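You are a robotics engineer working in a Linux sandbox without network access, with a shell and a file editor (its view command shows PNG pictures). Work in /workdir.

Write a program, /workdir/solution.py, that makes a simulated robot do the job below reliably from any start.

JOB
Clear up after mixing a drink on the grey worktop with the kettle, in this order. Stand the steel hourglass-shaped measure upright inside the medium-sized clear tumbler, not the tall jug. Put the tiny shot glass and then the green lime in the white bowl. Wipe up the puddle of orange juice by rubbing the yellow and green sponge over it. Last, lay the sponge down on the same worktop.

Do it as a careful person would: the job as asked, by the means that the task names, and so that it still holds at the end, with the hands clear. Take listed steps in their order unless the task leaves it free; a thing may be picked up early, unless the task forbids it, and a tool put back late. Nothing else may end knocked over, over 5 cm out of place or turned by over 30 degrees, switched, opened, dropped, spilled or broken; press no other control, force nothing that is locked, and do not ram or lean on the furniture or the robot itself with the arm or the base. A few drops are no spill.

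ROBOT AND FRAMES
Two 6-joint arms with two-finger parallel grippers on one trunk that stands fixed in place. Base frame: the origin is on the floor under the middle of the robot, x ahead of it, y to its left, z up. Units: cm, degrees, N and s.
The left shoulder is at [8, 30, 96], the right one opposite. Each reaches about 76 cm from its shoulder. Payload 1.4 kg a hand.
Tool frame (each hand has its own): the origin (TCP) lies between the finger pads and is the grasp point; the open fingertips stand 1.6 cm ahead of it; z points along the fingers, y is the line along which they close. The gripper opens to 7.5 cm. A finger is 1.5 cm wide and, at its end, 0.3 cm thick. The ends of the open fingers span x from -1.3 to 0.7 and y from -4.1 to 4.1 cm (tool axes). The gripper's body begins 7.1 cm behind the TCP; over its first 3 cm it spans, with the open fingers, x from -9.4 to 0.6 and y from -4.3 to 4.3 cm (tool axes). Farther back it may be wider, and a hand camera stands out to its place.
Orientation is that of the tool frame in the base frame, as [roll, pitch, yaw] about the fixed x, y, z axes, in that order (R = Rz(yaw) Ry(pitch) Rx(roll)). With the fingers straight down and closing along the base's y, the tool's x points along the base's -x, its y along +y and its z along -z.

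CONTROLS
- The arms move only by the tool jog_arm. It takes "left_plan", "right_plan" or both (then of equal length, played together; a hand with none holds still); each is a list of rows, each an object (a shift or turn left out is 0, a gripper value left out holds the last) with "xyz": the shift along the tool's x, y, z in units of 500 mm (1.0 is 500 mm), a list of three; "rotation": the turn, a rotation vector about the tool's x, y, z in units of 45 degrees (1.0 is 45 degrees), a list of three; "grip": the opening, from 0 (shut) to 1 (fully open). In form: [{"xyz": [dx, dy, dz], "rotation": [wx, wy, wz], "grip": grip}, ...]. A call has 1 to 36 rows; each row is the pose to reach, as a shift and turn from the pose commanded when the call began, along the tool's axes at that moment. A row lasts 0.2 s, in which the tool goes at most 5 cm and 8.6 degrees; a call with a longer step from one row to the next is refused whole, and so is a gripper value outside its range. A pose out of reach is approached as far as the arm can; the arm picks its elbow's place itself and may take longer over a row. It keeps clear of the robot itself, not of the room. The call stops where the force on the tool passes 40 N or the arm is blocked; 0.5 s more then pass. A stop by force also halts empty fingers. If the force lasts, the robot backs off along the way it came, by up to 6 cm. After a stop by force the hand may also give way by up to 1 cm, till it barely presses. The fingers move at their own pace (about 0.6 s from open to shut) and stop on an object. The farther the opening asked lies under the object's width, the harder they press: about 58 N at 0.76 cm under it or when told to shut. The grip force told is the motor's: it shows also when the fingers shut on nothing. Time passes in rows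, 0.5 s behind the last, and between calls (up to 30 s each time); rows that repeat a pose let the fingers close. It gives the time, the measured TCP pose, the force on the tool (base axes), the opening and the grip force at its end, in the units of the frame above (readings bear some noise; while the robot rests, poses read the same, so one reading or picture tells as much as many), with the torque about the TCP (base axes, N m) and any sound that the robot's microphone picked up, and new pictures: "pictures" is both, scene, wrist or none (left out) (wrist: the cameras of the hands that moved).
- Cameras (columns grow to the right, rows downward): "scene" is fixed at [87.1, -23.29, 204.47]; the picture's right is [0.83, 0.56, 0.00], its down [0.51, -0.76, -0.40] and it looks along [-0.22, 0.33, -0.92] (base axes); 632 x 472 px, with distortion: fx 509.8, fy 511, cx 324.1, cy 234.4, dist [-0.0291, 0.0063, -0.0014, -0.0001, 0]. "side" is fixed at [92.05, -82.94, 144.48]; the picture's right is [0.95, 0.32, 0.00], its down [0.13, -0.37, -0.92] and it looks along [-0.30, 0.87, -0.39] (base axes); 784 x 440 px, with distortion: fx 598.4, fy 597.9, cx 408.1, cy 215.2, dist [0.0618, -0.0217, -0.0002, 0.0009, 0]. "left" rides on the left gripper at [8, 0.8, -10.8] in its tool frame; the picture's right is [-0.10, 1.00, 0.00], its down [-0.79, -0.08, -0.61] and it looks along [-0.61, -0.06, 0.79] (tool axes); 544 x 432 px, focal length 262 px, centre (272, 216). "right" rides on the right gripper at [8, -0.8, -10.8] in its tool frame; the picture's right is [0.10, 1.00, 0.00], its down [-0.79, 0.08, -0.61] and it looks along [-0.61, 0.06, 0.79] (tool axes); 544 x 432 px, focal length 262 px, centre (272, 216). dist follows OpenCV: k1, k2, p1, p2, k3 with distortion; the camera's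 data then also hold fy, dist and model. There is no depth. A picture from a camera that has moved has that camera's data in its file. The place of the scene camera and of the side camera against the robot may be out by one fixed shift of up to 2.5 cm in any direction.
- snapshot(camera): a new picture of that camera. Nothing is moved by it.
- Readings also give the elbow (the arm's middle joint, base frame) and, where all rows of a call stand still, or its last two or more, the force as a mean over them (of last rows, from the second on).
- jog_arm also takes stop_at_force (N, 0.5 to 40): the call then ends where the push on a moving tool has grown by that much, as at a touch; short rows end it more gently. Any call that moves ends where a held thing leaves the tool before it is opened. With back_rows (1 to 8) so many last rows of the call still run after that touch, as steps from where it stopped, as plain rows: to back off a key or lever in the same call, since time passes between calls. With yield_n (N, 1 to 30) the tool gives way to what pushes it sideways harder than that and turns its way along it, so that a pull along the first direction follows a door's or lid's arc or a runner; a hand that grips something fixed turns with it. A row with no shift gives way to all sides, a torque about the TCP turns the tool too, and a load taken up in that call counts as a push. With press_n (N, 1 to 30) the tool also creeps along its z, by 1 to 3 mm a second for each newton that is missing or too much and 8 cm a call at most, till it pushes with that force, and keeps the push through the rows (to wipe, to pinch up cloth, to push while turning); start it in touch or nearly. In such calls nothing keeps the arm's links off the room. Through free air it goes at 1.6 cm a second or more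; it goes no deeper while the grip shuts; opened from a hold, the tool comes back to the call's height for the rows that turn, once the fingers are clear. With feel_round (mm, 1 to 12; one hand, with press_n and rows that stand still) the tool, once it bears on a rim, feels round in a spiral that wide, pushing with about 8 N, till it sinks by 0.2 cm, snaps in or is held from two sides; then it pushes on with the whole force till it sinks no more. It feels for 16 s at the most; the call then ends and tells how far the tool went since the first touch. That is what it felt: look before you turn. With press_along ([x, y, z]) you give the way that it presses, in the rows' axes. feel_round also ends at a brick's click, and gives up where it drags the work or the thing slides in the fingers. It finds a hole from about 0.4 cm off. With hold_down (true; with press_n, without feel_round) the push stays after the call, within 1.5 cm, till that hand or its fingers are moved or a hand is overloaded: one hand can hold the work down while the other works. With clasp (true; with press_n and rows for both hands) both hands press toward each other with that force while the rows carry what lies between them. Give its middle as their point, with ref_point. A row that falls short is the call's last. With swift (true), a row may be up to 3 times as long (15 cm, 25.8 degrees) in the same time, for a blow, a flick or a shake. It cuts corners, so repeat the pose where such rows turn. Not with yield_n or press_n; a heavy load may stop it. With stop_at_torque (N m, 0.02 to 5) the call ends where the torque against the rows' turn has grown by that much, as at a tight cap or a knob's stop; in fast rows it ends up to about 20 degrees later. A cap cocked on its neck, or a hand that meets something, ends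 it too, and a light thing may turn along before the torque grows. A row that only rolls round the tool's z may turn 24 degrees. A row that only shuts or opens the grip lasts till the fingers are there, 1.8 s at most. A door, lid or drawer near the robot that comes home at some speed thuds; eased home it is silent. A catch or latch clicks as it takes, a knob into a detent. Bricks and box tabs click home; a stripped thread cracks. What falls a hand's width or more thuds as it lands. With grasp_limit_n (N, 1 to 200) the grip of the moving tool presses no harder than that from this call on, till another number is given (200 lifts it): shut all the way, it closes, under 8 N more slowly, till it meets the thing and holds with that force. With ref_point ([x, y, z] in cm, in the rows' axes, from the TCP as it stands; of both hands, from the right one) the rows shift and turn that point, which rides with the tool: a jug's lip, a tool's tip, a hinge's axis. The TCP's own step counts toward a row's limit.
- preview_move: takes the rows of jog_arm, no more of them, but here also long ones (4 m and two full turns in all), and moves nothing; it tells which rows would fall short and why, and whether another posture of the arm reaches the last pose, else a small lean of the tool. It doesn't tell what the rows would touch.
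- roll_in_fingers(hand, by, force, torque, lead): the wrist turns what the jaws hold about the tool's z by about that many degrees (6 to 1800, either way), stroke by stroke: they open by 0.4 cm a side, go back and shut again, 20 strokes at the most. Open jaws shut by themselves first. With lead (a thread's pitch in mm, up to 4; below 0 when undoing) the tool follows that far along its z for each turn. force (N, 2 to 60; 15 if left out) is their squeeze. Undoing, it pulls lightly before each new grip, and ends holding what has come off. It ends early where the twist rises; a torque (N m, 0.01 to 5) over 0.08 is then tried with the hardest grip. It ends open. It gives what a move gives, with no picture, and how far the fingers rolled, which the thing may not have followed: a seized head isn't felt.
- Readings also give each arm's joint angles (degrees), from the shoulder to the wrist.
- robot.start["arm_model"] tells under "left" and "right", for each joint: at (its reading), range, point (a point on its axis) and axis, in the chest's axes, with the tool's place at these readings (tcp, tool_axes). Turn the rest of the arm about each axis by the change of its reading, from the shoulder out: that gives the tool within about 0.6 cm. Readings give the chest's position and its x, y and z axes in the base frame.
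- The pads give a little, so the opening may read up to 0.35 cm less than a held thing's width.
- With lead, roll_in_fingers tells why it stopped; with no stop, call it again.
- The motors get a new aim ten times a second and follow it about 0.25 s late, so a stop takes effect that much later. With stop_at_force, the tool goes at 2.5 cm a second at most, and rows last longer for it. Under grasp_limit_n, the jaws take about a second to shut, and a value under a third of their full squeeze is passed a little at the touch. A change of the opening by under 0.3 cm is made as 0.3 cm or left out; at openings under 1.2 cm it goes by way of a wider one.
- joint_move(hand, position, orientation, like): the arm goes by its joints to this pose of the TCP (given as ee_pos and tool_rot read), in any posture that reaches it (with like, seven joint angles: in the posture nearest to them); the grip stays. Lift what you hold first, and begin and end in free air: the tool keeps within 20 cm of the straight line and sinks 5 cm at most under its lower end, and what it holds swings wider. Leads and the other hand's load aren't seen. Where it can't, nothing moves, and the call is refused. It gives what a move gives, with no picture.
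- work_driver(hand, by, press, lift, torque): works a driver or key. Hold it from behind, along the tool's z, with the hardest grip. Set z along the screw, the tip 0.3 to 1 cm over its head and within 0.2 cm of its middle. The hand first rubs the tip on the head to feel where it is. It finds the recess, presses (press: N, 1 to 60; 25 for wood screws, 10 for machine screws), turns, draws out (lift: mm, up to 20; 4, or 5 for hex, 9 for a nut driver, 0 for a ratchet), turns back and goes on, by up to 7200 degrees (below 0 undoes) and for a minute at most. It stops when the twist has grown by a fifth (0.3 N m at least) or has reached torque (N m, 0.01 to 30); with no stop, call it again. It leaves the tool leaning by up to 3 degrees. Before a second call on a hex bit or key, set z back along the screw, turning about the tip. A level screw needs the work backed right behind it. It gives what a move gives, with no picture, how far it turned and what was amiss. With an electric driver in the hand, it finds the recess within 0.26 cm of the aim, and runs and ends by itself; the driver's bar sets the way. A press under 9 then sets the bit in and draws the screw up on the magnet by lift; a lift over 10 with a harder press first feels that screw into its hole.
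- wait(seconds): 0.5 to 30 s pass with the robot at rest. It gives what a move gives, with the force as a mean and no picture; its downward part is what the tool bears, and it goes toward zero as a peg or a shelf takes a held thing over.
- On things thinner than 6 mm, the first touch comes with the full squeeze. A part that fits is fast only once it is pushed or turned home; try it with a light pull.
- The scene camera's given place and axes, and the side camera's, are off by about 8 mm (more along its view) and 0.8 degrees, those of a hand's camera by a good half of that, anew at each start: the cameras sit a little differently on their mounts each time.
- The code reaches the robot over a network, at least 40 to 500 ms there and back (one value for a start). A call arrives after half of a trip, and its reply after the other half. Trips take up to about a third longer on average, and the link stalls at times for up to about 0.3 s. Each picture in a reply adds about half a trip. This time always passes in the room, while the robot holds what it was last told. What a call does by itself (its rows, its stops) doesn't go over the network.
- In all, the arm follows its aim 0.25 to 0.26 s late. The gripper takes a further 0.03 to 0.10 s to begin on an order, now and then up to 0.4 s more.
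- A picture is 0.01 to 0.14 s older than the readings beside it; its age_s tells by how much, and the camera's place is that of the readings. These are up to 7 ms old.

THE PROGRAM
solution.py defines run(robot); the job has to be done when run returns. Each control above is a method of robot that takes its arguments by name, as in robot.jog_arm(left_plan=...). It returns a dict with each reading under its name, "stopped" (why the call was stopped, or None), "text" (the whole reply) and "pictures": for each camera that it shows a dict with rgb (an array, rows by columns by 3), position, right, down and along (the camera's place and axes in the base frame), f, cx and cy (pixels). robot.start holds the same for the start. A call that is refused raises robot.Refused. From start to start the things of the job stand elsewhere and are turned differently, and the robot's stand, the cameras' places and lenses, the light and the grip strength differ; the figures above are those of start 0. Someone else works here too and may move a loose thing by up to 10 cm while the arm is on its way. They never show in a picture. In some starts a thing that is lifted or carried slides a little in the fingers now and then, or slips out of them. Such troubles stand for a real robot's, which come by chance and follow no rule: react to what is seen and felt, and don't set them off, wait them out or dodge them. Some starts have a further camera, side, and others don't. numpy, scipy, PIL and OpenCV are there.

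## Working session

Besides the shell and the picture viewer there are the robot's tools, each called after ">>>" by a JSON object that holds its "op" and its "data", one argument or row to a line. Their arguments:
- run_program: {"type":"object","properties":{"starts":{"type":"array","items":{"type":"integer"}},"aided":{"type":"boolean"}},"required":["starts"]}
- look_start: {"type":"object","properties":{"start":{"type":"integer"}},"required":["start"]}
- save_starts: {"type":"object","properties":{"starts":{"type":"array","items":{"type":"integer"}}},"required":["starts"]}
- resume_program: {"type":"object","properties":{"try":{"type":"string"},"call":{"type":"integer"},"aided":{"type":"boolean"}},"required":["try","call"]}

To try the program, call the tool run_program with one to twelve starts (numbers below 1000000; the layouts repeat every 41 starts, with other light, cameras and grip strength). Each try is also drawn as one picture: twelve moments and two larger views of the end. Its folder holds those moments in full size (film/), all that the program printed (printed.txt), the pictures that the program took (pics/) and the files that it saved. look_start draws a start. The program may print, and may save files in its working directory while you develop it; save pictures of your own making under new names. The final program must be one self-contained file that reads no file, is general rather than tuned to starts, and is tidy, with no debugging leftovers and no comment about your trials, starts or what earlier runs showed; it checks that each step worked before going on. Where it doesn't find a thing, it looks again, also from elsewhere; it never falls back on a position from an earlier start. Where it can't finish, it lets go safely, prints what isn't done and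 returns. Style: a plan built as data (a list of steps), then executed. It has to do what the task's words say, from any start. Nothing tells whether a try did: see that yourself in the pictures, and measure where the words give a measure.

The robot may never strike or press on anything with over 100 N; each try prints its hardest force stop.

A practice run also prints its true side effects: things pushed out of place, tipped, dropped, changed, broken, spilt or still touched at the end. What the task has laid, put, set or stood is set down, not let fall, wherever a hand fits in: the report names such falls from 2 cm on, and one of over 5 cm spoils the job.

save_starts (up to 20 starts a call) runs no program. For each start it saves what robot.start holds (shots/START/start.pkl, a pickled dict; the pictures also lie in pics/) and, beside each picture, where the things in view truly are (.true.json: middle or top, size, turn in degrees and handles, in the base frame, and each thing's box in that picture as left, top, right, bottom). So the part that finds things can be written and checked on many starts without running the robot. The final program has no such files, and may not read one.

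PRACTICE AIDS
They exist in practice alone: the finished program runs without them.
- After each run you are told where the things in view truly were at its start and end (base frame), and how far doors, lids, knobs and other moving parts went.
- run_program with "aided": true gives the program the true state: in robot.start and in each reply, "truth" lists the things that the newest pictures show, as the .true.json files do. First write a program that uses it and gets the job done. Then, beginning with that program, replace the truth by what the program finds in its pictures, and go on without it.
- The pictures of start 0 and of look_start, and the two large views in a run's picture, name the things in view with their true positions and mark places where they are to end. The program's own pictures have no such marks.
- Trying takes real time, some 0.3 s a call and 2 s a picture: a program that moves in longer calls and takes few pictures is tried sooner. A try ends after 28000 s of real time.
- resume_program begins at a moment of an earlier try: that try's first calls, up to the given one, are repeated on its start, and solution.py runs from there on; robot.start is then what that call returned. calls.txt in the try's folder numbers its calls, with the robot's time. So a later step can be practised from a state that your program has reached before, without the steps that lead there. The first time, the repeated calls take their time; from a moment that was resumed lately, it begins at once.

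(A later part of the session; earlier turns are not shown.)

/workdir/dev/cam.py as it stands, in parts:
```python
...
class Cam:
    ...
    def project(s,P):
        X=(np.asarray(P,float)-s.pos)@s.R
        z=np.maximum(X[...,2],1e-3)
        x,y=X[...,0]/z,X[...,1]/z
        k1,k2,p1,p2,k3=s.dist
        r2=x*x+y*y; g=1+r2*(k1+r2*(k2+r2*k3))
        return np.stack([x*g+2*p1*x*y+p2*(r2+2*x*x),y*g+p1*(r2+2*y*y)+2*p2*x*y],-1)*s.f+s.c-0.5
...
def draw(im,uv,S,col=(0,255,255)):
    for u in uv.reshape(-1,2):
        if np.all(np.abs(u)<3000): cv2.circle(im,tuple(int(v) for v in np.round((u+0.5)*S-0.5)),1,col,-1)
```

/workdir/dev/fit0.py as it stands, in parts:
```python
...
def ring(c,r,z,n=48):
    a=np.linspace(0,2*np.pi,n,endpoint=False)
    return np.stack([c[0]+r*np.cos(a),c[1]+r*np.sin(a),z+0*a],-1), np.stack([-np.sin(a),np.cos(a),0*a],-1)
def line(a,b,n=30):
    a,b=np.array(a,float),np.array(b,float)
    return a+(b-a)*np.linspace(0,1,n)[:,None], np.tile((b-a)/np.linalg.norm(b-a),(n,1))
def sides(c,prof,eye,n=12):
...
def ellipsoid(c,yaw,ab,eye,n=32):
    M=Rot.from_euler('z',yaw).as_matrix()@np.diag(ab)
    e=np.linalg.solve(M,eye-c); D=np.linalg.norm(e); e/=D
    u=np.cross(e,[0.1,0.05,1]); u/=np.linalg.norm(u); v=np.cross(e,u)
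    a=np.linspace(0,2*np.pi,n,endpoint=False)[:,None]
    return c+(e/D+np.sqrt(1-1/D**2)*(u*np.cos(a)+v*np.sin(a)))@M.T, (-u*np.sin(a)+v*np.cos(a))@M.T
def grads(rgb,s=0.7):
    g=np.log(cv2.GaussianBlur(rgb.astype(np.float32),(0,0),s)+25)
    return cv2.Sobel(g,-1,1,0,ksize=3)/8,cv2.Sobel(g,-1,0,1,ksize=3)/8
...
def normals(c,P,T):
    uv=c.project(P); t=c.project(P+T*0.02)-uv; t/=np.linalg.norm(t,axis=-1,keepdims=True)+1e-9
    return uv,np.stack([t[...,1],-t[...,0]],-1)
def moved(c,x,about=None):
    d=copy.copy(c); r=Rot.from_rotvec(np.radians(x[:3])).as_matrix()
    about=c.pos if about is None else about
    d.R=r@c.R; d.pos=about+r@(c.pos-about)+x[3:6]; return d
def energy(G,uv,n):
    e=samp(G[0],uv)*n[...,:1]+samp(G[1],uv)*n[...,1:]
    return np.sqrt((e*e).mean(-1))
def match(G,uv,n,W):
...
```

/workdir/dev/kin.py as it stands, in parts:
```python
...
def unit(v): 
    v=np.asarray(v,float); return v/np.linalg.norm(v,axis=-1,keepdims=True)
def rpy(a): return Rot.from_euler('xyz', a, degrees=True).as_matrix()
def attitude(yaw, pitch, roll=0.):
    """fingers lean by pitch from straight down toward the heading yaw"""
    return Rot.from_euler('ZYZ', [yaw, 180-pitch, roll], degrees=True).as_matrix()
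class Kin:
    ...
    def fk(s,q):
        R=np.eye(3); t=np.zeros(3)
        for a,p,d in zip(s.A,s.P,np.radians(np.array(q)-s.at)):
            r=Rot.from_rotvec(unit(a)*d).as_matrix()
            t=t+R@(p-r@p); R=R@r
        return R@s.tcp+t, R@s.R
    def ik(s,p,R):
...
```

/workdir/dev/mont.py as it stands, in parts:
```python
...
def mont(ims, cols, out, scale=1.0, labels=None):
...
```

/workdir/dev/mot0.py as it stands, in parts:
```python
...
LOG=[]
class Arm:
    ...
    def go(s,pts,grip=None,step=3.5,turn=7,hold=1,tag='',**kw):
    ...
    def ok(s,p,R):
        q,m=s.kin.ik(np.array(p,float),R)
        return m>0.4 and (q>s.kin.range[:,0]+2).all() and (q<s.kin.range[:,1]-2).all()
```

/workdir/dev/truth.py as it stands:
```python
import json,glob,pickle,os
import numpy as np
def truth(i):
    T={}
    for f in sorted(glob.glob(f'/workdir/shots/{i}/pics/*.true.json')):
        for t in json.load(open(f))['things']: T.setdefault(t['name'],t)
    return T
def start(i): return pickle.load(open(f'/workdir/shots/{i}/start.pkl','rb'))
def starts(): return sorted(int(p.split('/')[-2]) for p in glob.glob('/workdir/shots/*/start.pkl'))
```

View /workdir/v/m1.png

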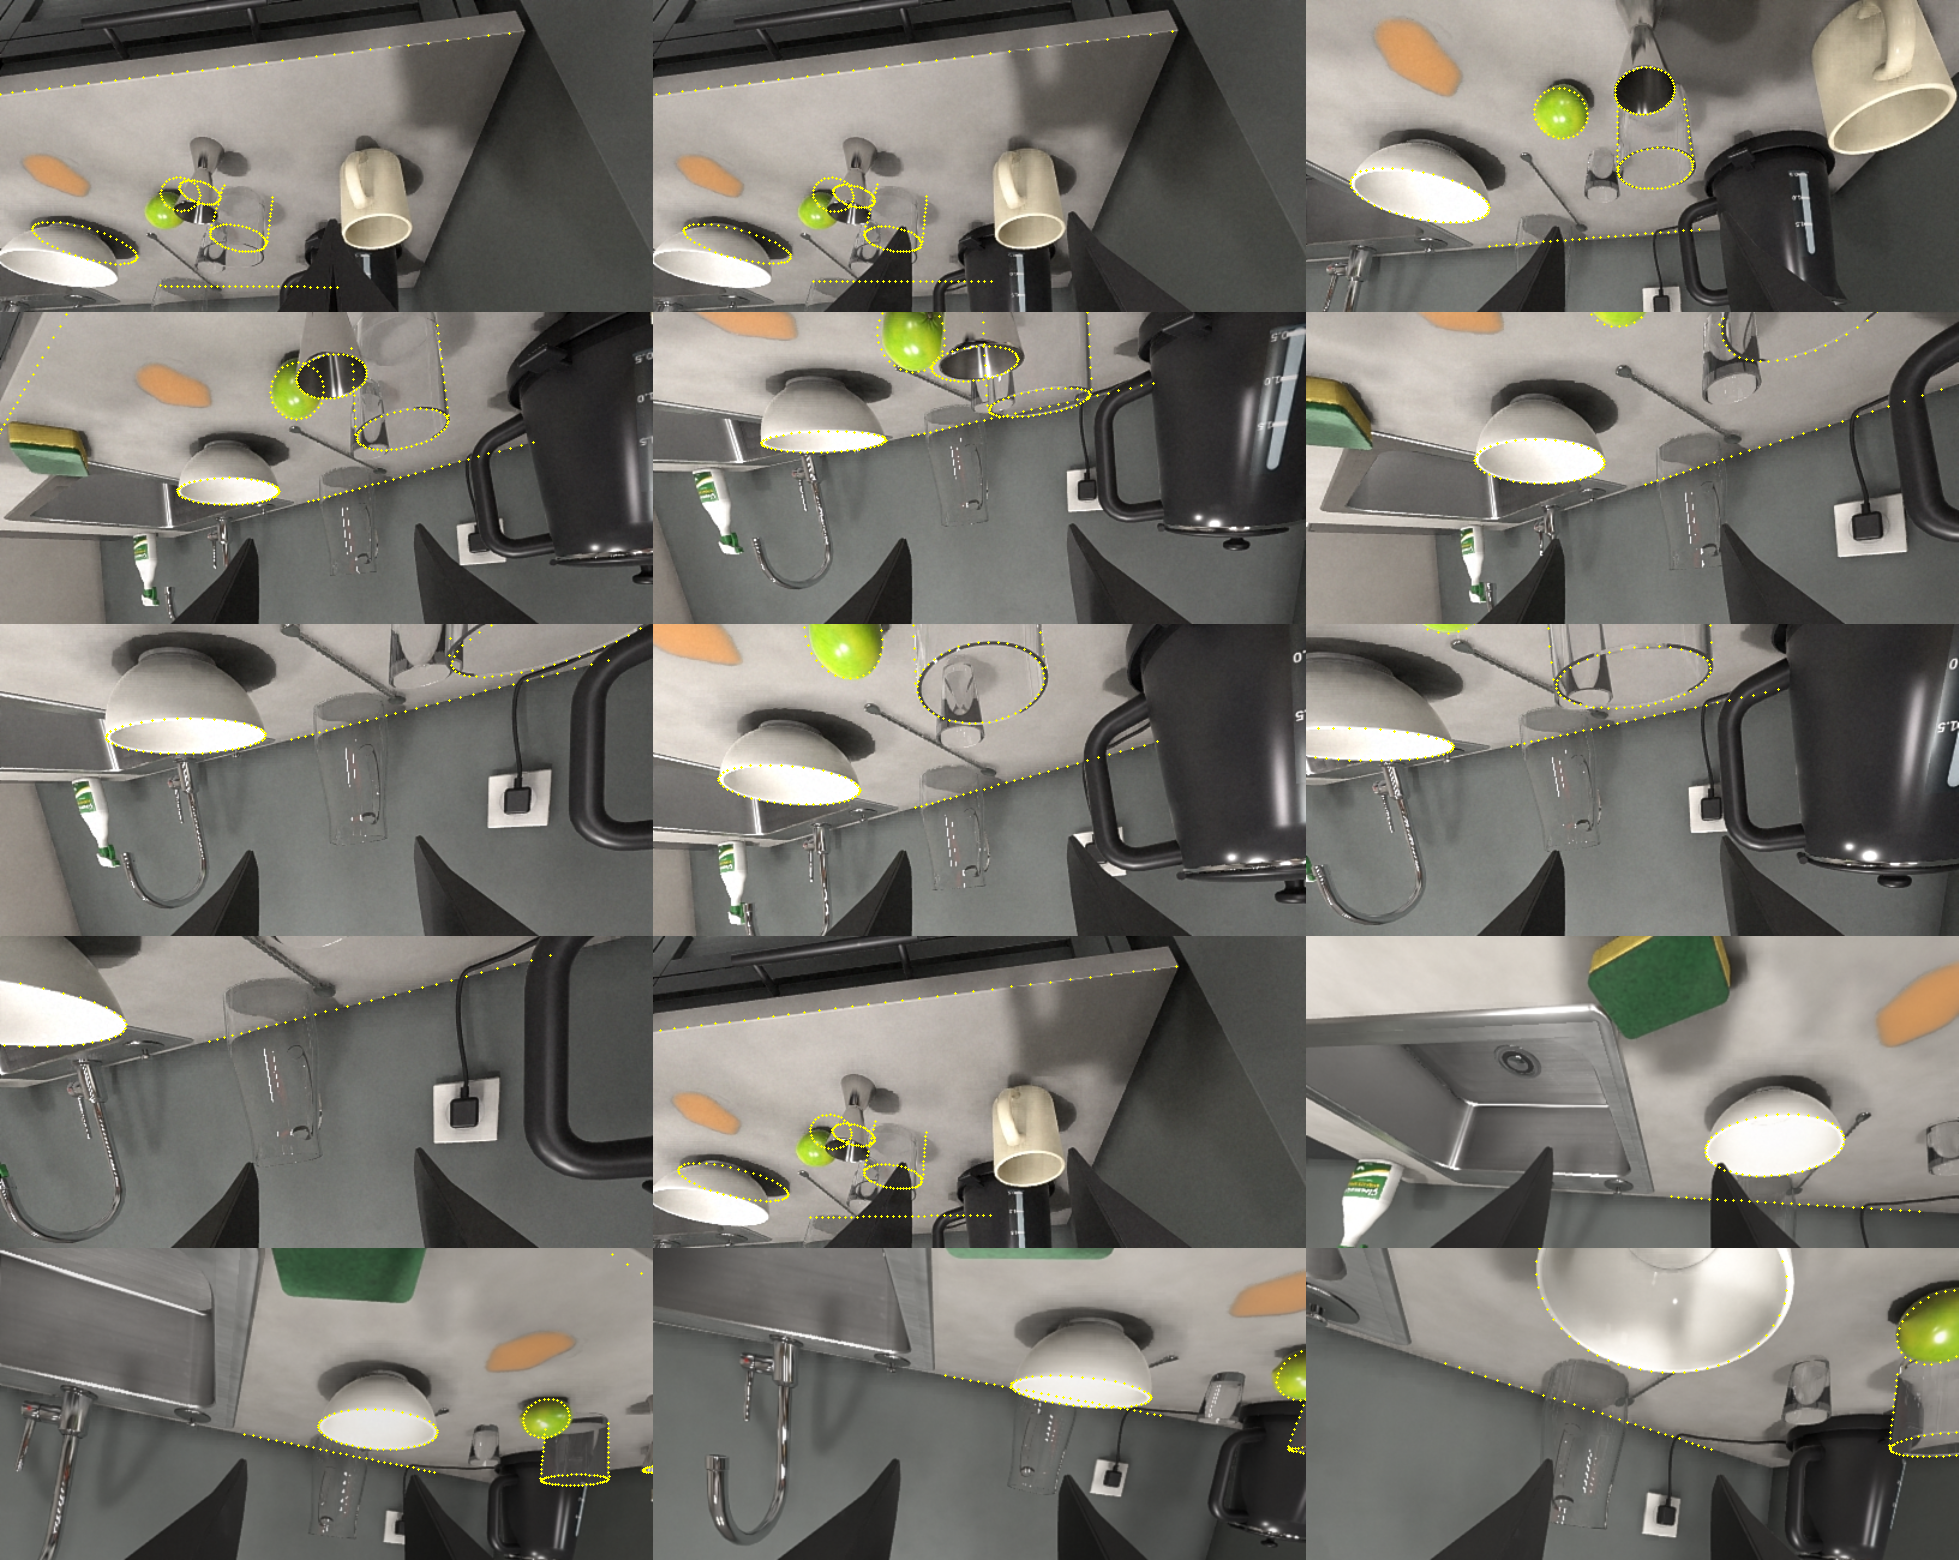

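```bash
cd /workdir; cat > dev/exp2.py <<'E'
def run(robot):
    np.set_printoptions(suppress=True,linewidth=200)
    T={t['name']:t for t in robot.start['truth']}
    LOG.append(dict(hand=None,tag='start',r=robot.start))
    L,R=Arm(robot,'left'),Arm(robot,'right')
    rng=np.random.default_rng(1)
    try:
        for a in (L,R):
            a.go([(a.p*[1,1,0]+[0,0,100],a.R),([28,a.kin.base[1],112],attitude(0,25))],tag='up',pictures='both')
        mid=np.mean([T[n]['centre'] for n in ('spirit measure','lime','cereal bowl','shot glass')],0)
        for a in (L,R):
            n=0
            while n<14:
                p=np.array([rng.uniform(28,52),mid[1]+rng.uniform(-16,12),rng.uniform(107,113)])
                d=mid-p
                if p[0]>mid[0]-4: continue
                Rr=attitude(np.degrees(np.arctan2(d[1],d[0]))+rng.uniform(-15,15),rng.uniform(5,45),rng.uniform(-20,20))
                q,m=a.kin.ik(p,Rr)
                if not a.ok(p,Rr) or abs(q[5])>80 or abs(q[4]-90)>55: continue
                cam=p+Rr@[8,0,-10.8]; v=unit(Rr.T@(mid-cam)); ang=np.degrees(np.arctan2(-v[0],v[2]))
                if not 8<ang<30: continue
                a.go([(p,Rr)],tag='view',pictures='wrist'); n+=1
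            a.go([([28,a.kin.base[1],112],attitude(0,25))],tag='home')
        if abs(T['lime']['centre'][0]-37)<0.7:
            R.go([([34,-14,108],attitude(80,40))],tag='see')
            for yaw,th,g in ((0,30,1),(-70,50,1),(-90,75,1),(0,70,0.6)):
                L.go([([42,6 if yaw else 10,110],attitude(yaw,th))],tag='show',grip=g,hold=3)
                LOG.append(dict(hand='right',tag='see',r=robot.snapshot(camera='right')))
                LOG.append(dict(hand='right',tag='see',r=robot.snapshot(camera='side')))
    finally:
        pickle.dump(LOG,open('log.pkl','wb'))
E
cat dev/kin.py dev/mot0.py dev/exp2.py > solution.py
```

```text
(no output)
```

>>> {"op": "run_program", "data": {
  "starts": [7,25,3],
  "aided": true
}}

```text
start 7: the program ran to its end; ended at 86 s after 45 calls; force stops 0; side effects: sponge was laid on the spill, not wiped over it; picture: runs/004_start7/film.png
truly, at the start (base frame, cm): spirit measure middle [45.7, 31.3, 95.4], turned -25.0 degrees; tumbler top [51.7, 19.4, 92.5], turned 107.0 degrees; shot glass middle [60.7, 17.6, 94.0], turned -111.0 degrees; cereal bowl middle [60.5, -4.7, 94.4], turned -90.0 degrees; lime middle [36.8, 18.5, 93.4]; sponge middle [44.3, -12.0, 92.6]; left wet bar worktop top [65.8, 18.1, 91.0], turned -90.0 degrees; mug middle [48.0, 43.0, 95.7], turned -160.0 degrees; whisky tumbler middle [51.7, 19.4, 95.4], turned 107.0 degrees; kettle switch middle [61.3, 35.3, 94.8], turned to 0.0 degrees (shut 0.0, open 14.0); top wet bar drawer middle [59.5, 23.8, 78.7], slid to 0.0 (shut 0.0, open 47.5); second wet bar drawer middle [59.5, 23.8, 64.1], slid to 0.0 (shut 0.0, open 47.5); kettle base middle [71.0, 40.8, 92.1], turned -90.0 degrees; kettle middle [71.0, 37.7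, 102.4], turned -90.0 degrees
truly, at the end (base frame, cm): spirit measure middle [45.7, 31.3, 95.4], turned -25.0 degrees; tumbler top [51.7, 19.4, 92.5], turned 107.0 degrees; shot glass middle [60.7, 17.6, 94.0], turned -111.0 degrees; cereal bowl middle [60.5, -4.7, 94.4], turned -90.0 degrees; lime middle [36.8, 18.5, 93.4]; sponge middle [44.3, -12.0, 92.6]; left wet bar worktop top [65.8, 18.1, 91.0], turned -90.0 degrees; whisky tumbler middle [51.7, 19.4, 95.4], turned 107.0 degrees; kettle switch middle [61.3, 35.3, 94.8], turned to 0.0 degrees (shut 0.0, open 14.0); mug middle [48.0, 43.0, 95.7], turned -160.0 degrees; top wet bar drawer middle [59.5, 23.8, 78.7], slid to 0.0 (shut 0.0, open 47.5); bar spoon middle [75.0, 7.0, 91.4], turned 0.0 degrees; kettle middle [71.0, 37.7, 102.4], turned -90.0 degrees; kettle lid middle [71.1, 40.5, 112.5], turned to -0.0 degrees (shut 0.0, open 82.0)
truly, parts that move: kettle switch turns from 0 (shut) to 14 (open) degrees: 0 at the start, 0 to 0 on the way, 0 at the end; top wet bar drawer slides from 0 (shut) to 475 (open) mm: 0 at the start, 0 to 0 on the way, 0 at the end; second wet bar drawer slides from 0 (shut) to 475 (open) mm: 0 at the start, 0 to 0 on the way, 0 at the end; kettle lid turns from 0 (shut) to 82 (open) degrees: -0 at the start, -0 to -0 on the way, -0 at the end
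eft home cmd [ 28.  30. 112.] err [-0.02 -0.14 -0.18] rot [-0.4  0.1 -0.6] F [2.3, -0.8, 2.2] gap 7.49 None 38.0
right view cmd [ 31.79   7.41 109.52] err [-0.01 -0.31  0.14] rot [ 0.3 -0.   0.1] F [-2.6, -6.9, -6.4] gap 7.49 None 41.1
right view cmd [ 36.92   2.95 110.15] err [ 0.03 -0.02 -0.34] rot [-0.5  0.1 -0.4] F [1.3, 1.5, 1.2] gap 7.49 None 42.8
right view cmd [ 36.83   6.72 107.66] err [-0.1  -0.2   0.19] rot [ 0.7 -0.1 -0.3] F [-3.3, -5.6, -5.0] gap 7.49 None 44.4
right view cmd [ 38.38   7.33 109.06] err [-0.12  0.16 -0.61] rot [-0.7  0.7 -0.5] F [-0.2, -0.3, -1.6] gap 7.49 None 46.2
right view cmd [ 35.38   9.4  108.14] err [-0.02 -0.18  0.35] rot [ 0.5 -0.3  0.3] F [2.4, 3.8, 4.1] gap 7.49 None 48.2
right view cmd [ 34.06   7.67 111.45] err [ 0.2   0.13 -0.54] rot [-0.1  0.6 -0.3] F [3.8, 6.0, 5.1] gap 7.49 None 49.7
right view cmd [ 34.6    1.15 110.73] err [ 0.03  0.14 -0.17] rot [-0.5  0.3 -0.2] F [2.0, 2.7, 3.4] gap 7.49 None 51.1
right view cmd [ 36.51  11.34 109.22] err [-0.06 -0.02 -0.01] rot [ 0.5 -0.2  0.2] F [-3.1, -5.9, -4.3] gap 7.49 None 52.9
right view cmd [ 38.17   5.39 108.82] err [ 0.12  0.3  -0.77] rot [-0.3  0.4 -0.3] F [1.7, 2.8, 2.2] gap 7.49 None 54.6
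right view cmd [ 30.58   4.22 111.18] err [ 0.23 -0.01 -0.79] rot [-0.8  0.5  0.3] F [0.7, -0.2, -1.2] gap 7.49 None 56.2
right view cmd [ 32.86   2.25 107.83] err [-0.06  0.12 -0.3 ] rot [-0.5  0.4 -0.2] F [3.8, 4.5, 3.7] gap 7.49 None 58.1
right view cmd [ 39.28   2.14 110.34] err [-0.08  0.03  0.17] rot [ 0.1 -0.6  0.4] F [-4.3, -4.2, -4.5] gap 7.49 None 59.7
right view cmd [ 31.89   2.53 109.12] err [ 0.44  0.19 -0.24] rot [ 0.  -0.   0.5] F [2.7, 3.0, 2.3] gap 7.49 None 61.6
right view cmd [ 43.85   4.3  107.95] err [ 0.   -0.09  0.17] rot [ 0.1 -0.2 -0.4] F [-7.1, -4.2, -5.8] gap 7.49 None 63.8
right home cmd [ 28. -30. 112.] err [ 0.22  0.34 -0.03] rot [0.1 0.  0. ] F [2.5, 1.6, 1.8] gap 7.49 None 67.1
right see cmd [ 34. -14. 108.] err [ 0.07 -0.25 -0.14] rot [-0.3 -0.4 -0.7] F [-5.2, -1.0, -4.7] gap 7.49 None 70.4
left show cmd [ 42.  10. 110.] err [ 0.04 -0.21  0.36] rot [-0.7 -0.3 -0.4] F [-3.0, 2.8, -4.7] gap 7.49 None 73.2
left show cmd [ 42.   6. 110.] err [-0.14  0.    0.14] rot [ 0.  -0.1  0.3] F [-0.5, -0.4, -0.1] gap 7.49 None 77.4
left show cmd [ 42.   6. 110.] err [-0.13 -0.03  0.57] rot [-0.  -0.4  0.3] F [1.0, -1.1, 1.4] gap 7.49 None 80.4
left show cmd [ 42.  10. 110.] err [-0.09  0.07 -0.12] rot [ 0.2 -0.3 -0.2] F [-1.7, 3.7, -2.3] gap 4.49 None 85.1

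start 25: the program ran to its end; ended at 68 s after 32 calls; force stops 0; side effects: sponge was laid on the spill, not wiped over it; picture: runs/004_start25/film.png
truly, at the start (base frame, cm): spirit measure middle [39.2, 22.4, 95.4], turned -113.0 degrees; tumbler top [56.0, 16.4, 92.5], turned 0.0 degrees; shot glass middle [57.3, 4.6, 94.0], turned 91.0 degrees; cereal bowl middle [59.9, -15.5, 94.4], turned -96.0 degrees; lime middle [46.4, 4.6, 93.4]; sponge middle [43.7, -26.8, 92.6]; left wet bar worktop top [65.8, 8.1, 91.0], turned -90.0 degrees; mug middle [48.0, 33.0, 95.7], turned -160.0 degrees; whisky tumbler middle [56.0, 16.4, 95.4], turned 0.0 degrees; kettle switch middle [61.3, 25.3, 94.8], turned to 0.0 degrees (shut 0.0, open 14.0); top wet bar drawer middle [59.5, 13.8, 78.7], slid to 0.0 (shut 0.0, open 47.5); kettle base middle [71.0, 30.8, 92.1], turned -90.0 degrees; kettle middle [71.0, 27.7, 102.4], turned -90.0 degrees
truly, at the end (base frame, cm): spirit measure middle [39.2, 22.4, 95.4], turned -113.0 degrees; tumbler top [56.0, 16.4, 92.5], turned 0.0 degrees; shot glass middle [57.3, 4.6, 94.0], turned 91.0 degrees; cereal bowl middle [59.9, -15.5, 94.4], turned -96.0 degrees; lime middle [46.4, 4.6, 93.4]; sponge middle [43.7, -26.8, 92.6]; left wet bar worktop top [65.8, 8.1, 91.0], turned -90.0 degrees; mug middle [48.0, 33.0, 95.7], turned -160.0 degrees; whisky tumbler middle [56.0, 16.4, 95.4], turned 0.0 degrees; kettle switch middle [61.3, 25.3, 94.8], turned to 0.0 degrees (shut 0.0, open 14.0); kettle lid middle [71.1, 30.5, 112.5], turned to -0.0 degrees (shut 0.0, open 82.0); kettle middle [71.0, 27.7, 102.4], turned -90.0 degrees
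truly, parts that move: kettle switch turns from 0 (shut) to 14 (open) degrees: 0 at the start, 0 to 0 on the way, 0 at the end; top wet bar drawer slides from 0 (shut) to 475 (open) mm: 0 at the start, 0 to 0 on the way, 0 at the end; kettle lid turns from 0 (shut) to 82 (open) degrees: -0 at the start, -0 to -0 on the way, -0 at the end
33.12   9.83 108.67] err [-0.13  0.09 -0.05] rot [-0.  -0.1 -0.2] F [-2.2, 3.0, -4.2] gap 7.5 None 25.7
left view cmd [ 44.59  11.35 109.14] err [-0.46  0.18 -0.  ] rot [0.5 0.1 0.2] F [-4.2, 2.0, -3.7] gap 7.5 None 28.5
left view cmd [ 41.29  13.95 107.01] err [ 0.39 -0.12 -0.13] rot [ 0.1 -0.4  0.2] F [3.0, -1.8, 2.3] gap 7.5 None 30.1
left view cmd [ 34.91  14.99 108.58] err [ 0.08  0.05 -0.02] rot [-0.1  0.2 -0.5] F [2.8, -0.4, 3.3] gap 7.5 None 32.0
left view cmd [ 35.68   7.45 110.23] err [-0.03  0.11 -0.01] rot [-0.2 -0.1 -0.5] F [-3.2, 3.5, -3.6] gap 7.5 None 34.2
left home cmd [ 28.  30. 112.] err [ 0.27  0.07 -0.04] rot [ 0.3 -0.1  0.2] F [0.7, -1.3, 0.4] gap 7.5 None 36.7
right view cmd [ 41.02   1.93 108.24] err [-0.05 -0.1   0.12] rot [ 0.5 -0.3 -0. ] F [-2.9, -4.0, -2.7] gap 7.5 None 39.6
right view cmd [ 36.63   3.21 109.21] err [ 0.13  0.08 -0.39] rot [-0.3  0.4  0.4] F [-0.3, -0.5, -1.4] gap 7.5 None 41.0
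right view cmd [ 36.34  -9.66 110.9 ] err [ 0.13  0.18 -0.56] rot [-0.5  0.5 -0.3] F [-0.5, -0.7, -2.3] gap 7.5 None 42.8
right view cmd [ 36.92  -8.7  110.15] err [ 0.06  0.07 -0.23] rot [-0.6  0.4 -0.1] F [3.2, 1.4, 2.8] gap 7.5 None 44.5
right view cmd [ 36.83  -4.93 107.66] err [-0.31 -0.11  0.12] rot [ 0.3  0.1 -0. ] F [-3.1, -3.5, -3.0] gap 7.5 None 46.1
right view cmd [ 31.19   1.55 109.15] err [-0.07 -0.07  0.2 ] rot [ 0.4 -0.2  0.1] F [-2.2, -4.7, -4.6] gap 7.5 None 48.3
right view cmd [ 38.34  -4.17 110.91] err [-0.11 -0.11 -0.48] rot [-0.7  0.8 -0.1] F [0.7, 1.5, -0.4] gap 7.5 None 50.9
right view cmd [ 38.38  -4.32 109.06] err [ 0.03  0.09 -0.2 ] rot [-0.4  0.7 -0.2] F [2.5, 2.3, 2.3] gap 7.5 None 52.4
right view cmd [ 36.01  -3.05 111.76] err [-0.12 -0.06  0.13] rot [ 0.3 -0.4  0.3] F [-2.8, -3.4, -4.3] gap 7.5 None 54.6
right view cmd [ 35.14  -1.13 108.01] err [-0.06  0.02 -0.4 ] rot [-0.6  0.8  0.3] F [2.0, 0.2, -0.4] gap 7.5 None 56.6
right view cmd [ 35.38  -2.25 108.14] err [-0.08  0.09 -0.43] rot [-0.6  0.3 -0.4] F [-1.6, 0.3, -2.2] gap 7.5 None 59.1
right view cmd [ 28.18   0.22 108.7 ] err [-0.23  0.08 -0.  ] rot [ 0.3 -0.1  0.4] F [-1.3, -4.8, -3.6] gap 7.5 None 61.1
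right view cmd [ 34.06  -3.98 111.45] err [-0.04  0.14 -0.19] rot [-0.4  0.2 -0.1] F [3.4, 5.4, 4.4] gap 7.5 None 63.4
right view cmd [ 33.22  -2.75 107.75] err [-0.12 -0.01  0.08] rot [ 0.1 -0.1  0.3] F [-0.8, -2.7, -3.8] gap 7.5 None 65.0
right home cmd [ 28. -30. 112.] err [ 0.3   0.07 -0.37] rot [-0.1  0.7 -0.2] F [0.5, 0.3, -2.5] gap 7.5 None 67.8

start 3: the program ran to its end; ended at 63 s after 32 calls; force stops 0; side effects: sponge was laid on the spill, not wiped over it; picture: runs/004_start3/film.png
truly, at the start (base frame, cm): spirit measure middle [44.7, 31.0, 95.4], turned 140.0 degrees; tumbler top [50.6, 22.2, 92.5], turned -172.0 degrees; shot glass middle [58.0, 12.9, 94.0], turned -169.0 degrees; cereal bowl middle [60.0, -4.4, 94.4], turned -11.0 degrees; lime middle [39.1, 13.3, 93.4]; sponge middle [39.5, -19.4, 92.6]; left wet bar worktop top [65.8, 18.1, 91.0], turned -90.0 degrees; mug middle [48.0, 43.0, 95.7], turned -160.0 degrees; whisky tumbler middle [50.6, 22.2, 95.4], turned -172.0 degrees; kettle switch middle [61.3, 35.3, 94.8], turned to 0.0 degrees (shut 0.0, open 14.0)
truly, at the end (base frame, cm): spirit measure middle [44.7, 31.0, 95.4], turned 140.0 degrees; tumbler top [50.6, 22.2, 92.5], turned -172.0 degrees; shot glass middle [58.0, 12.9, 94.0], turned -169.0 degrees; cereal bowl middle [60.0, -4.4, 94.4], turned -11.0 degrees; lime middle [39.1, 13.3, 93.4]; sponge middle [39.5, -19.4, 92.6]; left wet bar worktop top [65.8, 18.1, 91.0], turned -90.0 degrees; whisky tumbler middle [50.6, 22.2, 95.4], turned -172.0 degrees; mug middle [48.0, 43.0, 95.7], turned -160.0 degrees; kettle switch middle [61.3, 35.3, 94.8], turned to 0.0 degrees (shut 0.0, open 14.0); kettle lid middle [71.1, 40.5, 112.5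], turned to -0.0 degrees (shut 0.0, open 82.0)
truly, parts that move: kettle switch turns from 0 (shut) to 14 (open) degrees: 0 at the start, 0 to 0 on the way, 0 at the end; kettle lid turns from 0 (shut) to 82 (open) degrees: -0 at the start, -0 to -0 on the way, -0 at the end; top wet bar drawer slides from 0 (shut) to 475 (open) mm: 0 at the start, 0 to 0 on the way, 0 at the end
iew cmd [ 34.9   19.12 108.51] err [-0.05  0.03  0.07] rot [-0.   0.4  0.2] F [0.9, -1.6, 1.3] gap 7.5 None 23.1
left view cmd [ 30.72  10.25 107.55] err [0.01 0.23 0.02] rot [-0.   0.1 -0.3] F [-1.6, 3.5, -2.8] gap 7.5 None 25.9
left view cmd [ 33.12  19.   108.67] err [-0.1   0.07 -0.28] rot [0.4 0.7 0.3] F [0.8, -3.1, 0.3] gap 7.5 None 27.8
left view cmd [ 32.19  10.79 109.26] err [-0.09  0.05  0.04] rot [-0.2  0.2 -0.2] F [-3.6, 4.2, -5.5] gap 7.5 None 29.4
left view cmd [ 44.59  20.52 109.14] err [-0.03 -0.02  0.05] rot [ 0.  -0.2  0.3] F [-4.7, -0.4, -5.0] gap 7.5 None 32.8
left home cmd [ 28.  30. 112.] err [ 0.15 -0.15 -0.11] rot [-0.1 -0.3 -0.4] F [0.4, -0.1, -1.0] gap 7.5 None 35.5
right view cmd [ 31.79   4.93 109.52] err [-0.14 -0.35 -0.05] rot [-0.2  0.6  0.1] F [-2.2, -4.8, -3.8] gap 7.5 None 38.5
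right view cmd [ 36.34  -0.48 110.9 ] err [ 0.04 -0.03  0.2 ] rot [ 0.3 -0.2 -0.3] F [-2.0, -1.3, -1.1] gap 7.5 None 39.9
right view cmd [ 36.92   0.48 110.15] err [ 0.09  0.21 -0.2 ] rot [-0.5  0.3 -0.3] F [3.1, 3.1, 3.1] gap 7.5 None 41.4
right view cmd [ 36.83   4.25 107.66] err [-0.08 -0.07  0.21] rot [ 0.5  0.  -0.3] F [-5.4, -7.0, -6.3] gap 7.5 None 42.8
right view cmd [ 38.34   5.01 110.91] err [-0.05 -0.09  0.28] rot [ 0.3 -0.4 -0.2] F [-2.9, -2.2, -3.4] gap 7.5 None 44.2
right view cmd [ 38.38   4.85 109.06] err [ 0.21  0.09 -0.11] rot [-0.2  0.3 -0.3] F [2.8, 3.3, 3.5] gap 7.5 None 45.5
right view cmd [ 35.14   8.04 108.01] err [ 0.04 -0.16  0.19] rot [0.2 0.1 0.3] F [-3.5, -10.2, -7.5] gap 7.5 None 48.7
right view cmd [ 35.38   6.93 108.14] err [-0.01  0.11 -0.55] rot [-0.7  0.5 -0.2] F [2.1, 4.2, 1.2] gap 7.5 None 50.9
right view cmd [ 34.06   5.19 111.45] err [ 0.3   0.13 -0.54] rot [ 0.2  0.7 -0.4] F [-1.5, -3.8, -3.8] gap 7.5 None 52.2
right view cmd [ 33.22   6.42 107.75] err [ 0.02 -0.12  0.13] rot [0.3 0.  0. ] F [3.3, 4.0, 4.2] gap 7.5 None 53.8
right view cmd [ 36.87   0.84 109.74] err [-0.11  0.05  0.22] rot [ 0.2 -0.3 -0.4] F [-4.4, -4.2, -5.1] gap 7.5 None 55.6
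right view cmd [ 34.6   -1.33 110.73] err [ 0.18  0.02 -0.05] rot [-0.2  0.2  0.3] F [3.6, 1.7, 3.4] gap 7.5 None 57.1
right view cmd [ 36.51   8.87 109.22] err [ 0.05 -0.05  0.24] rot [ 0.2 -0.1  0.2] F [-2.0, -4.8, -3.1] gap 7.5 None 58.7
right view cmd [ 38.17   2.91 108.82] err [ 0.15  0.31 -0.44] rot [-0.3  0.2 -0.3] F [0.2, 1.5, -0.2] gap 7.5 None 60.1
right home cmd [ 28. -30. 112.] err [ 0.34 -0.07 -0.05] rot [-0.1 -0.6 -0.1] F [2.1, 1.7, 2.4] gap 7.5 None 63.0
```

```bash
cd /workdir; cat > dev/an3.py <<'E'
import sys; sys.path.insert(0,'dev')
from truth import *; from kin import *; from mont import mont; from fit0 import *
L=pickle.load(open('runs/004_start7/log.pkl','rb'))
ims=[]
for i,l in enumerate(L):
    if l['tag']=='show':
        r=l['r']; p=np.array(r['left_ee_pos']); R=rpy(r['left_tool_rot'])
        for k,cn in ((1,'right'),(2,'side')):
            q=L[i+k]['r']; q=q['pictures'][cn] if 'pictures' in q else q
            c=Cam(q); u=c.project(p+R@[-2,0,-8]).astype(int); w=130 if cn=='right' else 80
            im=cv2.warpAffine(c.rgb[...,::-1].copy(),np.array([[1,0,w-u[0]],[0,1,w-u[1]]],float)*200/w,(400,400),flags=cv2.INTER_CUBIC)
            im=(255*(im/255.)**.6).astype(np.uint8)
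            ims.append(im[::-1,::-1].copy() if cn=='right' else im)
mont(ims[::2]+ims[1::2],4,'v/m1.png')
E
python3 dev/an3.py
```

```text
(no output)
```

View /workdir/v/m1.png

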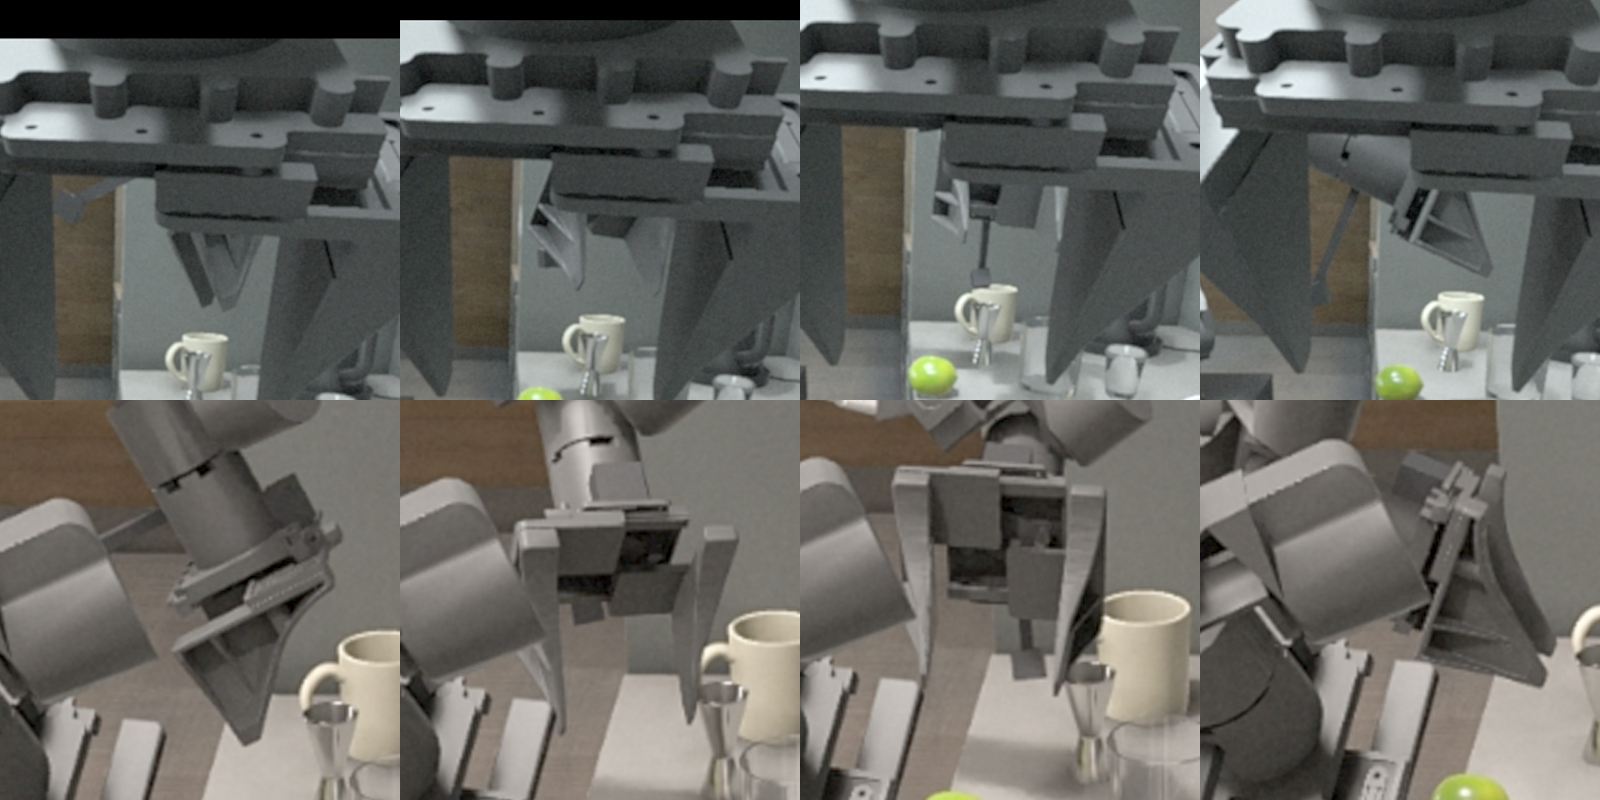

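```bash
cd /workdir; cat > dev/an2.py <<'E'
import sys; sys.path.insert(0,'dev')
from truth import *; from kin import *; from mont import mont; from fit0 import *
np.set_printoptions(precision=2,suppress=True,linewidth=200)
run=sys.argv[1]
L=pickle.load(open(run+'/log.pkl','rb'))
T={t['name']:t for t in L[0]['r']['truth']}
def curves(eye):
    m=np.array(T['mug']['centre'])+np.array([np.cos(np.radians(20)),np.sin(np.radians(20)),0])*1.9
    C=[ring(T[n]['centre'],r,z) for n,r,z in (('spirit measure',2.12,99.8),('whisky tumbler',3.8,99.8),('cereal bowl',7.45,97.7))]
    cs=np.array(T['lime']['corners']); d=cs[0]-cs[2]; 
    C.append(ellipsoid(np.array(T['lime']['centre']),np.arctan2(d[1],d[0]),[2.7,2.38,2.38],eye))
    x,y,_=T['left wet bar worktop']['top']
    C+=[line([x-29.8,y-60,91],[x-29.8,y+37,91],60),line([x+29.8,y-37,91],[x+29.8,y+15,91],30)]
    C.append(sides(T['whisky tumbler']['centre'],[(0.5,3.6),(8.8,3.9)],eye))
    return np.concatenate([c[0] for c in C]),np.concatenate([c[1] for c in C])
def vis(uv): return (uv[:,0]>3)&(uv[:,0]<540)&(uv[:,1]>3)&((uv[:,1]<175)|((uv[:,1]<280)&(abs(uv[:,0]-290)>200)))
ims=[];out=[]
for h in ('left','right'):
    V=[]
    for l in L[1:]:
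        if l['hand']!=h or l['tag']!='view': continue
        c=Cam(l['r']['pictures'][h]); tcp=np.array(l['r'][h+'_ee_pos']); Rt=rpy(l['r'][h+'_tool_rot'])
        P,Tn=curves(c.pos); uv0,n=normals(c,P,Tn); ok=vis(uv0)&(P[:,2]>91.1)
        V.append((l,c,tcp,Rt,P[ok],n[ok],grads(c.rgb,2.)))
    def sc(w,VV):
        s=0
        for l,c,tcp,Rt,P,n,G in VV:
            e=energy(G,moved(c,np.r_[Rt@w[:3],w[3:]],tcp).project(P),n); s+=(e/(e+.03)).sum()
        return s
    g=np.arange(-6,6.1,1.2)
    w=max((np.array([a,b,r,0,0,0]) for a in g for b in g for r in g[::2]),key=lambda w:sc(w,V[::2]))
    from scipy.optimize import minimize
    w=minimize(lambda w:-sc(w,V)+(w[3:]**2).sum()*5,w,method='Nelder-Mead',options=dict(initial_simplex=w+np.r_[np.zeros((1,6)),np.eye(6)*.6],maxfev=400)).x
    print(h,w)
    for l,c,tcp,Rt,*_ in V:
        G=grads(c.rgb); x=np.r_[Rt@w[:3],w[3:]]; x0=x.copy()
        for W in (8,6,4,3,2,2):
            d=moved(c,x,tcp); P,Tn=curves(d.pos); uv,n=normals(d,P,Tn); m,ok=match(G,uv,n,W); ok&=vis(uv)
            f=lambda x: np.r_[((moved(c,x,tcp).project(P[ok])-m[ok])*n[ok]).sum(1),(x-x0)*.3]
            s=least_squares(f,x,loss='cauchy',f_scale=max(W/5,.5)); x=s.x
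        d=moved(c,x,tcp)
        if len(sys.argv)>2: print(h,'rot',Rt.T@x[:3],'dTCP',x[3:],ok.sum(),round(np.median(abs(s.fun)),2),np.round(l['r'][h+'_joint angles']))
        im=cv2.resize(c.rgb[:260,:,::-1].copy(),None,fx=1.2,fy=1.2); draw(im,d.project(P),1.2); ims.append(im); out.append((l,d,x,P[ok],m[ok],n[ok]))
pickle.dump((L[0]['r'],out),open(run+'/fit.pkl','wb'))
E
python3 dev/an2.py runs/004_start7 v & python3 dev/an2.py runs/004_start25 >v/o.txt; wait; cat v/o.txt;  python3 dev/an2.py runs/004_start3
cat > dev/an4.py <<'E'
import sys; sys.path.insert(0,'dev')
from truth import *; from kin import *; from mont import mont; from fit0 import *
np.set_printoptions(precision=2,suppress=True,linewidth=200)
for run in ('004_start7','004_start25','004_start3'):
  st,out=pickle.load(open(f'runs/{run}/fit.pkl','rb'))
  for h in ('left','right'):
    k=Kin(st,h); O=[o for o in out if o[0]['hand']==h]
    def pose(o,x,mode):
        r=o[0]['r']; p=np.array(r[h+'_ee_pos']); R=rpy(r[h+'_tool_rot']); q,_=k.ik(p,R)
        c=Cam(r['pictures'][h])
        if mode=='joint':
            p0,R0=k.fk(q); p1,R1=k.fk(q+x[:6]); D=R1@R0.T; pn=p+p1-p0
        else:
            D=R@Rot.from_rotvec(x[:3],degrees=True).as_matrix()@R.T; pn=p+x[3:6]
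        c.pos=pn+D@(c.pos-p+R@x[6:9]); c.R=D@R@Rot.from_rotvec(x[9:12],degrees=True).as_matrix()@R.T@c.R
        return c,pn
    for mode in ('joint','const'):
        f=lambda x: np.concatenate([((pose(o,x,mode)[0].project(o[3])-o[4])*o[5]).sum(1) for o in O]+[x[:6]*.5,x[6:]*3])
        s=least_squares(f,np.zeros(12),loss='soft_l1')
        E=np.array([np.r_[(lambda c:np.r_[Rot.from_matrix(o[1].R@c.R.T).as_rotvec(degrees=True),o[1].pos+o[1].R@[0,0,13.4]-c.pos-c.R@[0,0,13.4]])(pose(o,s.x,mode)[0])] for o in O])
        print(run,h,mode,s.x,'px',np.median(abs(s.fun)).round(2),'rms',E.std(0))
E
python3 dev/an4.py
```

```text
left [ 2.32  3.33 -4.46 -0.27 -0.06  0.44]
left rot [ 2.34 -1.06 -2.87] dTCP [-0.55  0.13 -1.26] 53 0.31 [ 22. -24.   0.  99.  68.  92.  11.]
left rot [ 1.38  2.03 -1.97] dTCP [-0.32  0.3  -0.75] 113 0.29 [ 30.   6.   0.  72.  68. 107.  16.]
left rot [ 1.91  4.35 -3.15] dTCP [ 0.37  0.42 -0.13] 102 0.32 [ 39. -18.   0.  90.  75. 115.  27.]
left rot [ 3.96  3.43 -3.31] dTCP [0.02 0.32 0.09] 70 0.28 [19. 18.  0. 59. 72. 94. -6.]
left rot [ 1.18  2.4  -2.42] dTCP [-0.2  -0.04 -0.75] 102 0.26 [24. -5.  0. 88. 60. 99.  3.]
left rot [ 3.05 -0.46 -3.28] dTCP [-0.64 -0.08  0.12] 82 0.27 [ -2.  -9.   0.  83.  81.  72. -29.]
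left rot [ 4.56  5.4  -6.49] dTCP [ 0.38  1.4  -0.27] 25 0.21 [ 36.  -6.   0.  97.  55. 118.  43.]
left rot [ 1.58  0.38 -2.64] dTCP [-0.64 -0.09  0.06] 109 0.28 [  4.  10.   0.  68.  73.  70. -13.]
left rot [ 2.67  3.42 -2.99] dTCP [-0.2   0.03 -0.02] 98 0.31 [15. -5.  0. 84. 67. 91. -3.]
left rot [ 3.72  0.67 -3.97] dTCP [ 0.14  0.23 -0.3 ] 131 0.46 [ 11. -18.   0. 103.  54.  75. -18.]
left rot [ 5.36 -6.97 -2.99] dTCP [-1.63  0.4  -2.2 ] 48 0.26 [ 40.  -5.   0.  89.  77. 113.  67.]
left rot [ 5.54  8.27 -5.06] dTCP [ 1.48  1.23 -0.33] 33 0.39 [18. -7.  0. 88. 74. 95. 19.]
left rot [ 5.64  4.98 -1.75] dTCP [-0.1   1.53  0.81] 45 0.11 [ 35.   1.   0.  78.  83. 107.  62.]
left rot [ 2.29  1.2  -4.06] dTCP [-0.56 -0.02 -0.05] 90 0.29 [  8.   6.   0.  77.  62.  74. -42.]
right [ 0.38  1.03 -0.27  0.03 -0.93 -0.74]
right rot [ 0.77  2.2  -1.  ] dTCP [ 0.57 -0.83 -0.2 ] 68 0.27 [ 60.  26.   0.  49.  74. 111.  37.]
right rot [-0.1   2.28 -0.06] dTCP [ 0.55 -0.7  -0.53] 76 0.24 [44. 17.  0. 64. 58. 86. 14.]
right rot [-0.03  2.49 -0.38] dTCP [ 0.65 -0.67 -0.32] 82 0.28 [ 54.  28.   0.  51.  65. 104.   9.]
right rot [4.02 3.42 0.63] dTCP [-0.64  1.19 -1.35] 63 0.4 [ 51.  24.   0.  58.  55.  92. -14.]
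right rot [ 0.66  3.05 -0.8 ] dTCP [ 0.48 -0.63 -0.42] 69 0.3 [ 56.  32.   0.  43.  69. 102.  14.]
right rot [-0.5   2.33 -0.73] dTCP [ 0.62 -1.02 -0.43] 99 0.47 [ 57.  29.   0.  42.  71. 103.  12.]
right rot [2.33 2.91 0.63] dTCP [ 0.02  0.98 -0.79] 102 0.27 [48.  6.  0. 77. 52. 92.  6.]
right rot [ 0.41  2.15 -1.36] dTCP [ 0.41 -1.15 -0.53] 128 0.31 [ 57.  34.   0.  42.  65. 110.  36.]
right rot [3.55 4.46 0.77] dTCP [ 0.15  0.54 -0.22] 64 0.41 [49. 29.  0. 50. 66. 97. 16.]
right rot [ 0.15  2.45 -0.36] dTCP [ 0.65 -0.71 -0.2 ] 65 0.22 [55. 25.  0. 46. 80. 98. 17.]
right rot [0.24 3.32 0.49] dTCP [ 0.22  0.03 -0.27] 55 0.25 [ 52.  12.   0.  74.  58.  92. -10.]
right rot [-0.35  2.59 -0.05] dTCP [ 0.43 -0.38 -0.35] 87 0.29 [44. 22.  0. 54. 64. 90. -1.]
right rot [6.66 5.39 1.62] dTCP [ 0.85  2.69 -0.46] 50 0.29 [ 53.  15.   0.  66.  66. 103.  28.]
right rot [1.14 0.97 1.11] dTCP [-0.34  0.03 -0.83] 78 0.32 [ 37.  37.   0.  38.  68.  68. -17.]
left [ 0.24  0.91 -0.43  0.22 -1.09  0.02]
right [ 1.43  0.19 -1.89 -0.2  -0.28 -0.2 ]
left [ 4.47  1.81  0.06  1.27 -0.57  0.66]
right [ 0.02 -0.54  1.02 -0.73  0.93  1.02]
004_start7 left joint [-1.94 -0.65  1.2   0.47 -2.19  2.24 -0.79 -0.2  -0.13  1.01  1.37 -0.02] px 1.1 rms [2.08 3.54 0.89 0.74 0.45 0.67]
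004_start7 left const [ 2.07  2.21 -3.74 -0.78  0.29 -0.34 -0.68 -0.08  0.2   0.06 -0.    0.05] px 2.07 rms [2.02 3.34 0.87 0.67 0.4  0.71]
004_start7 right joint [-0.42  0.99 -0.41  1.69 -0.01 -0.13 -0.72 -0.06 -0.16  0.1   0.62 -0.02] px 0.83 rms [1.46 0.94 1.67 0.34 1.02 0.29]
004_start7 right const [ 1.05  2.62  0.12 -0.41 -1.16 -0.91 -1.21  0.26  0.28 -0.01  0.05 -0.07] px 1.39 rms [1.57 0.74 1.65 0.27 1.03 0.35]
004_start25 left joint [-0.11  0.31 -0.19 -0.73 -1.64  0.15  0.09 -0.3   0.45 -0.77 -0.47  0.07] px 0.83 rms [0.63 0.71 0.69 0.29 0.31 0.23]
004_start25 left const [ 0.17 -0.62 -0.15  0.17 -1.78 -0.42  0.25  0.65 -0.16 -0.1  -0.15  0.02] px 1.46 rms [0.61 0.85 0.68 0.41 0.32 0.27]
004_start25 right joint [ 1.    1.64 -1.12  1.3   2.66 -0.28  0.24  0.16 -0.24 -0.2  -0.79 -0.05] px 0.75 rms [1.68 1.92 0.77 1.24 0.69 0.41]
004_start25 right const [ 1.44 -0.97 -1.38  0.5  -1.13 -1.    0.12  1.1  -0.7   0.01  0.05 -0.13] px 1.78 rms [1.76 2.51 0.9  1.38 0.76 0.39]
004_start3 left joint [-0.48 -0.07  0.96 -2.79 -1.63 -1.77  0.34 -0.19 -0.22  1.65 -1.02  0.04] px 1.7 rms [1.81 7.8  1.56 2.01 0.88 1.4 ]
004_start3 left const [ 3.8  -0.57  0.78  1.35 -1.78 -1.1  -0.05  0.71 -1.89 -0.01 -0.11  0.02] px 2.13 rms [1.81 7.59 1.53 1.89 0.85 1.42]
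004_start3 right joint [-0.24 -0.11 -0.52 -0.31 -1.84  0.74  0.15  0.73 -0.42  1.05 -0.9  -0.12] px 0.71 rms [0.52 0.24 0.38 0.15 0.26 0.14]
004_start3 right const [-0.8  -1.75  0.8  -0.61  1.02  0.34  0.11 -0.22 -0.56 -0.03 -0.15  0.07] px 1.1 rms [0.45 0.91 0.46 0.29 0.19 0.19]
```

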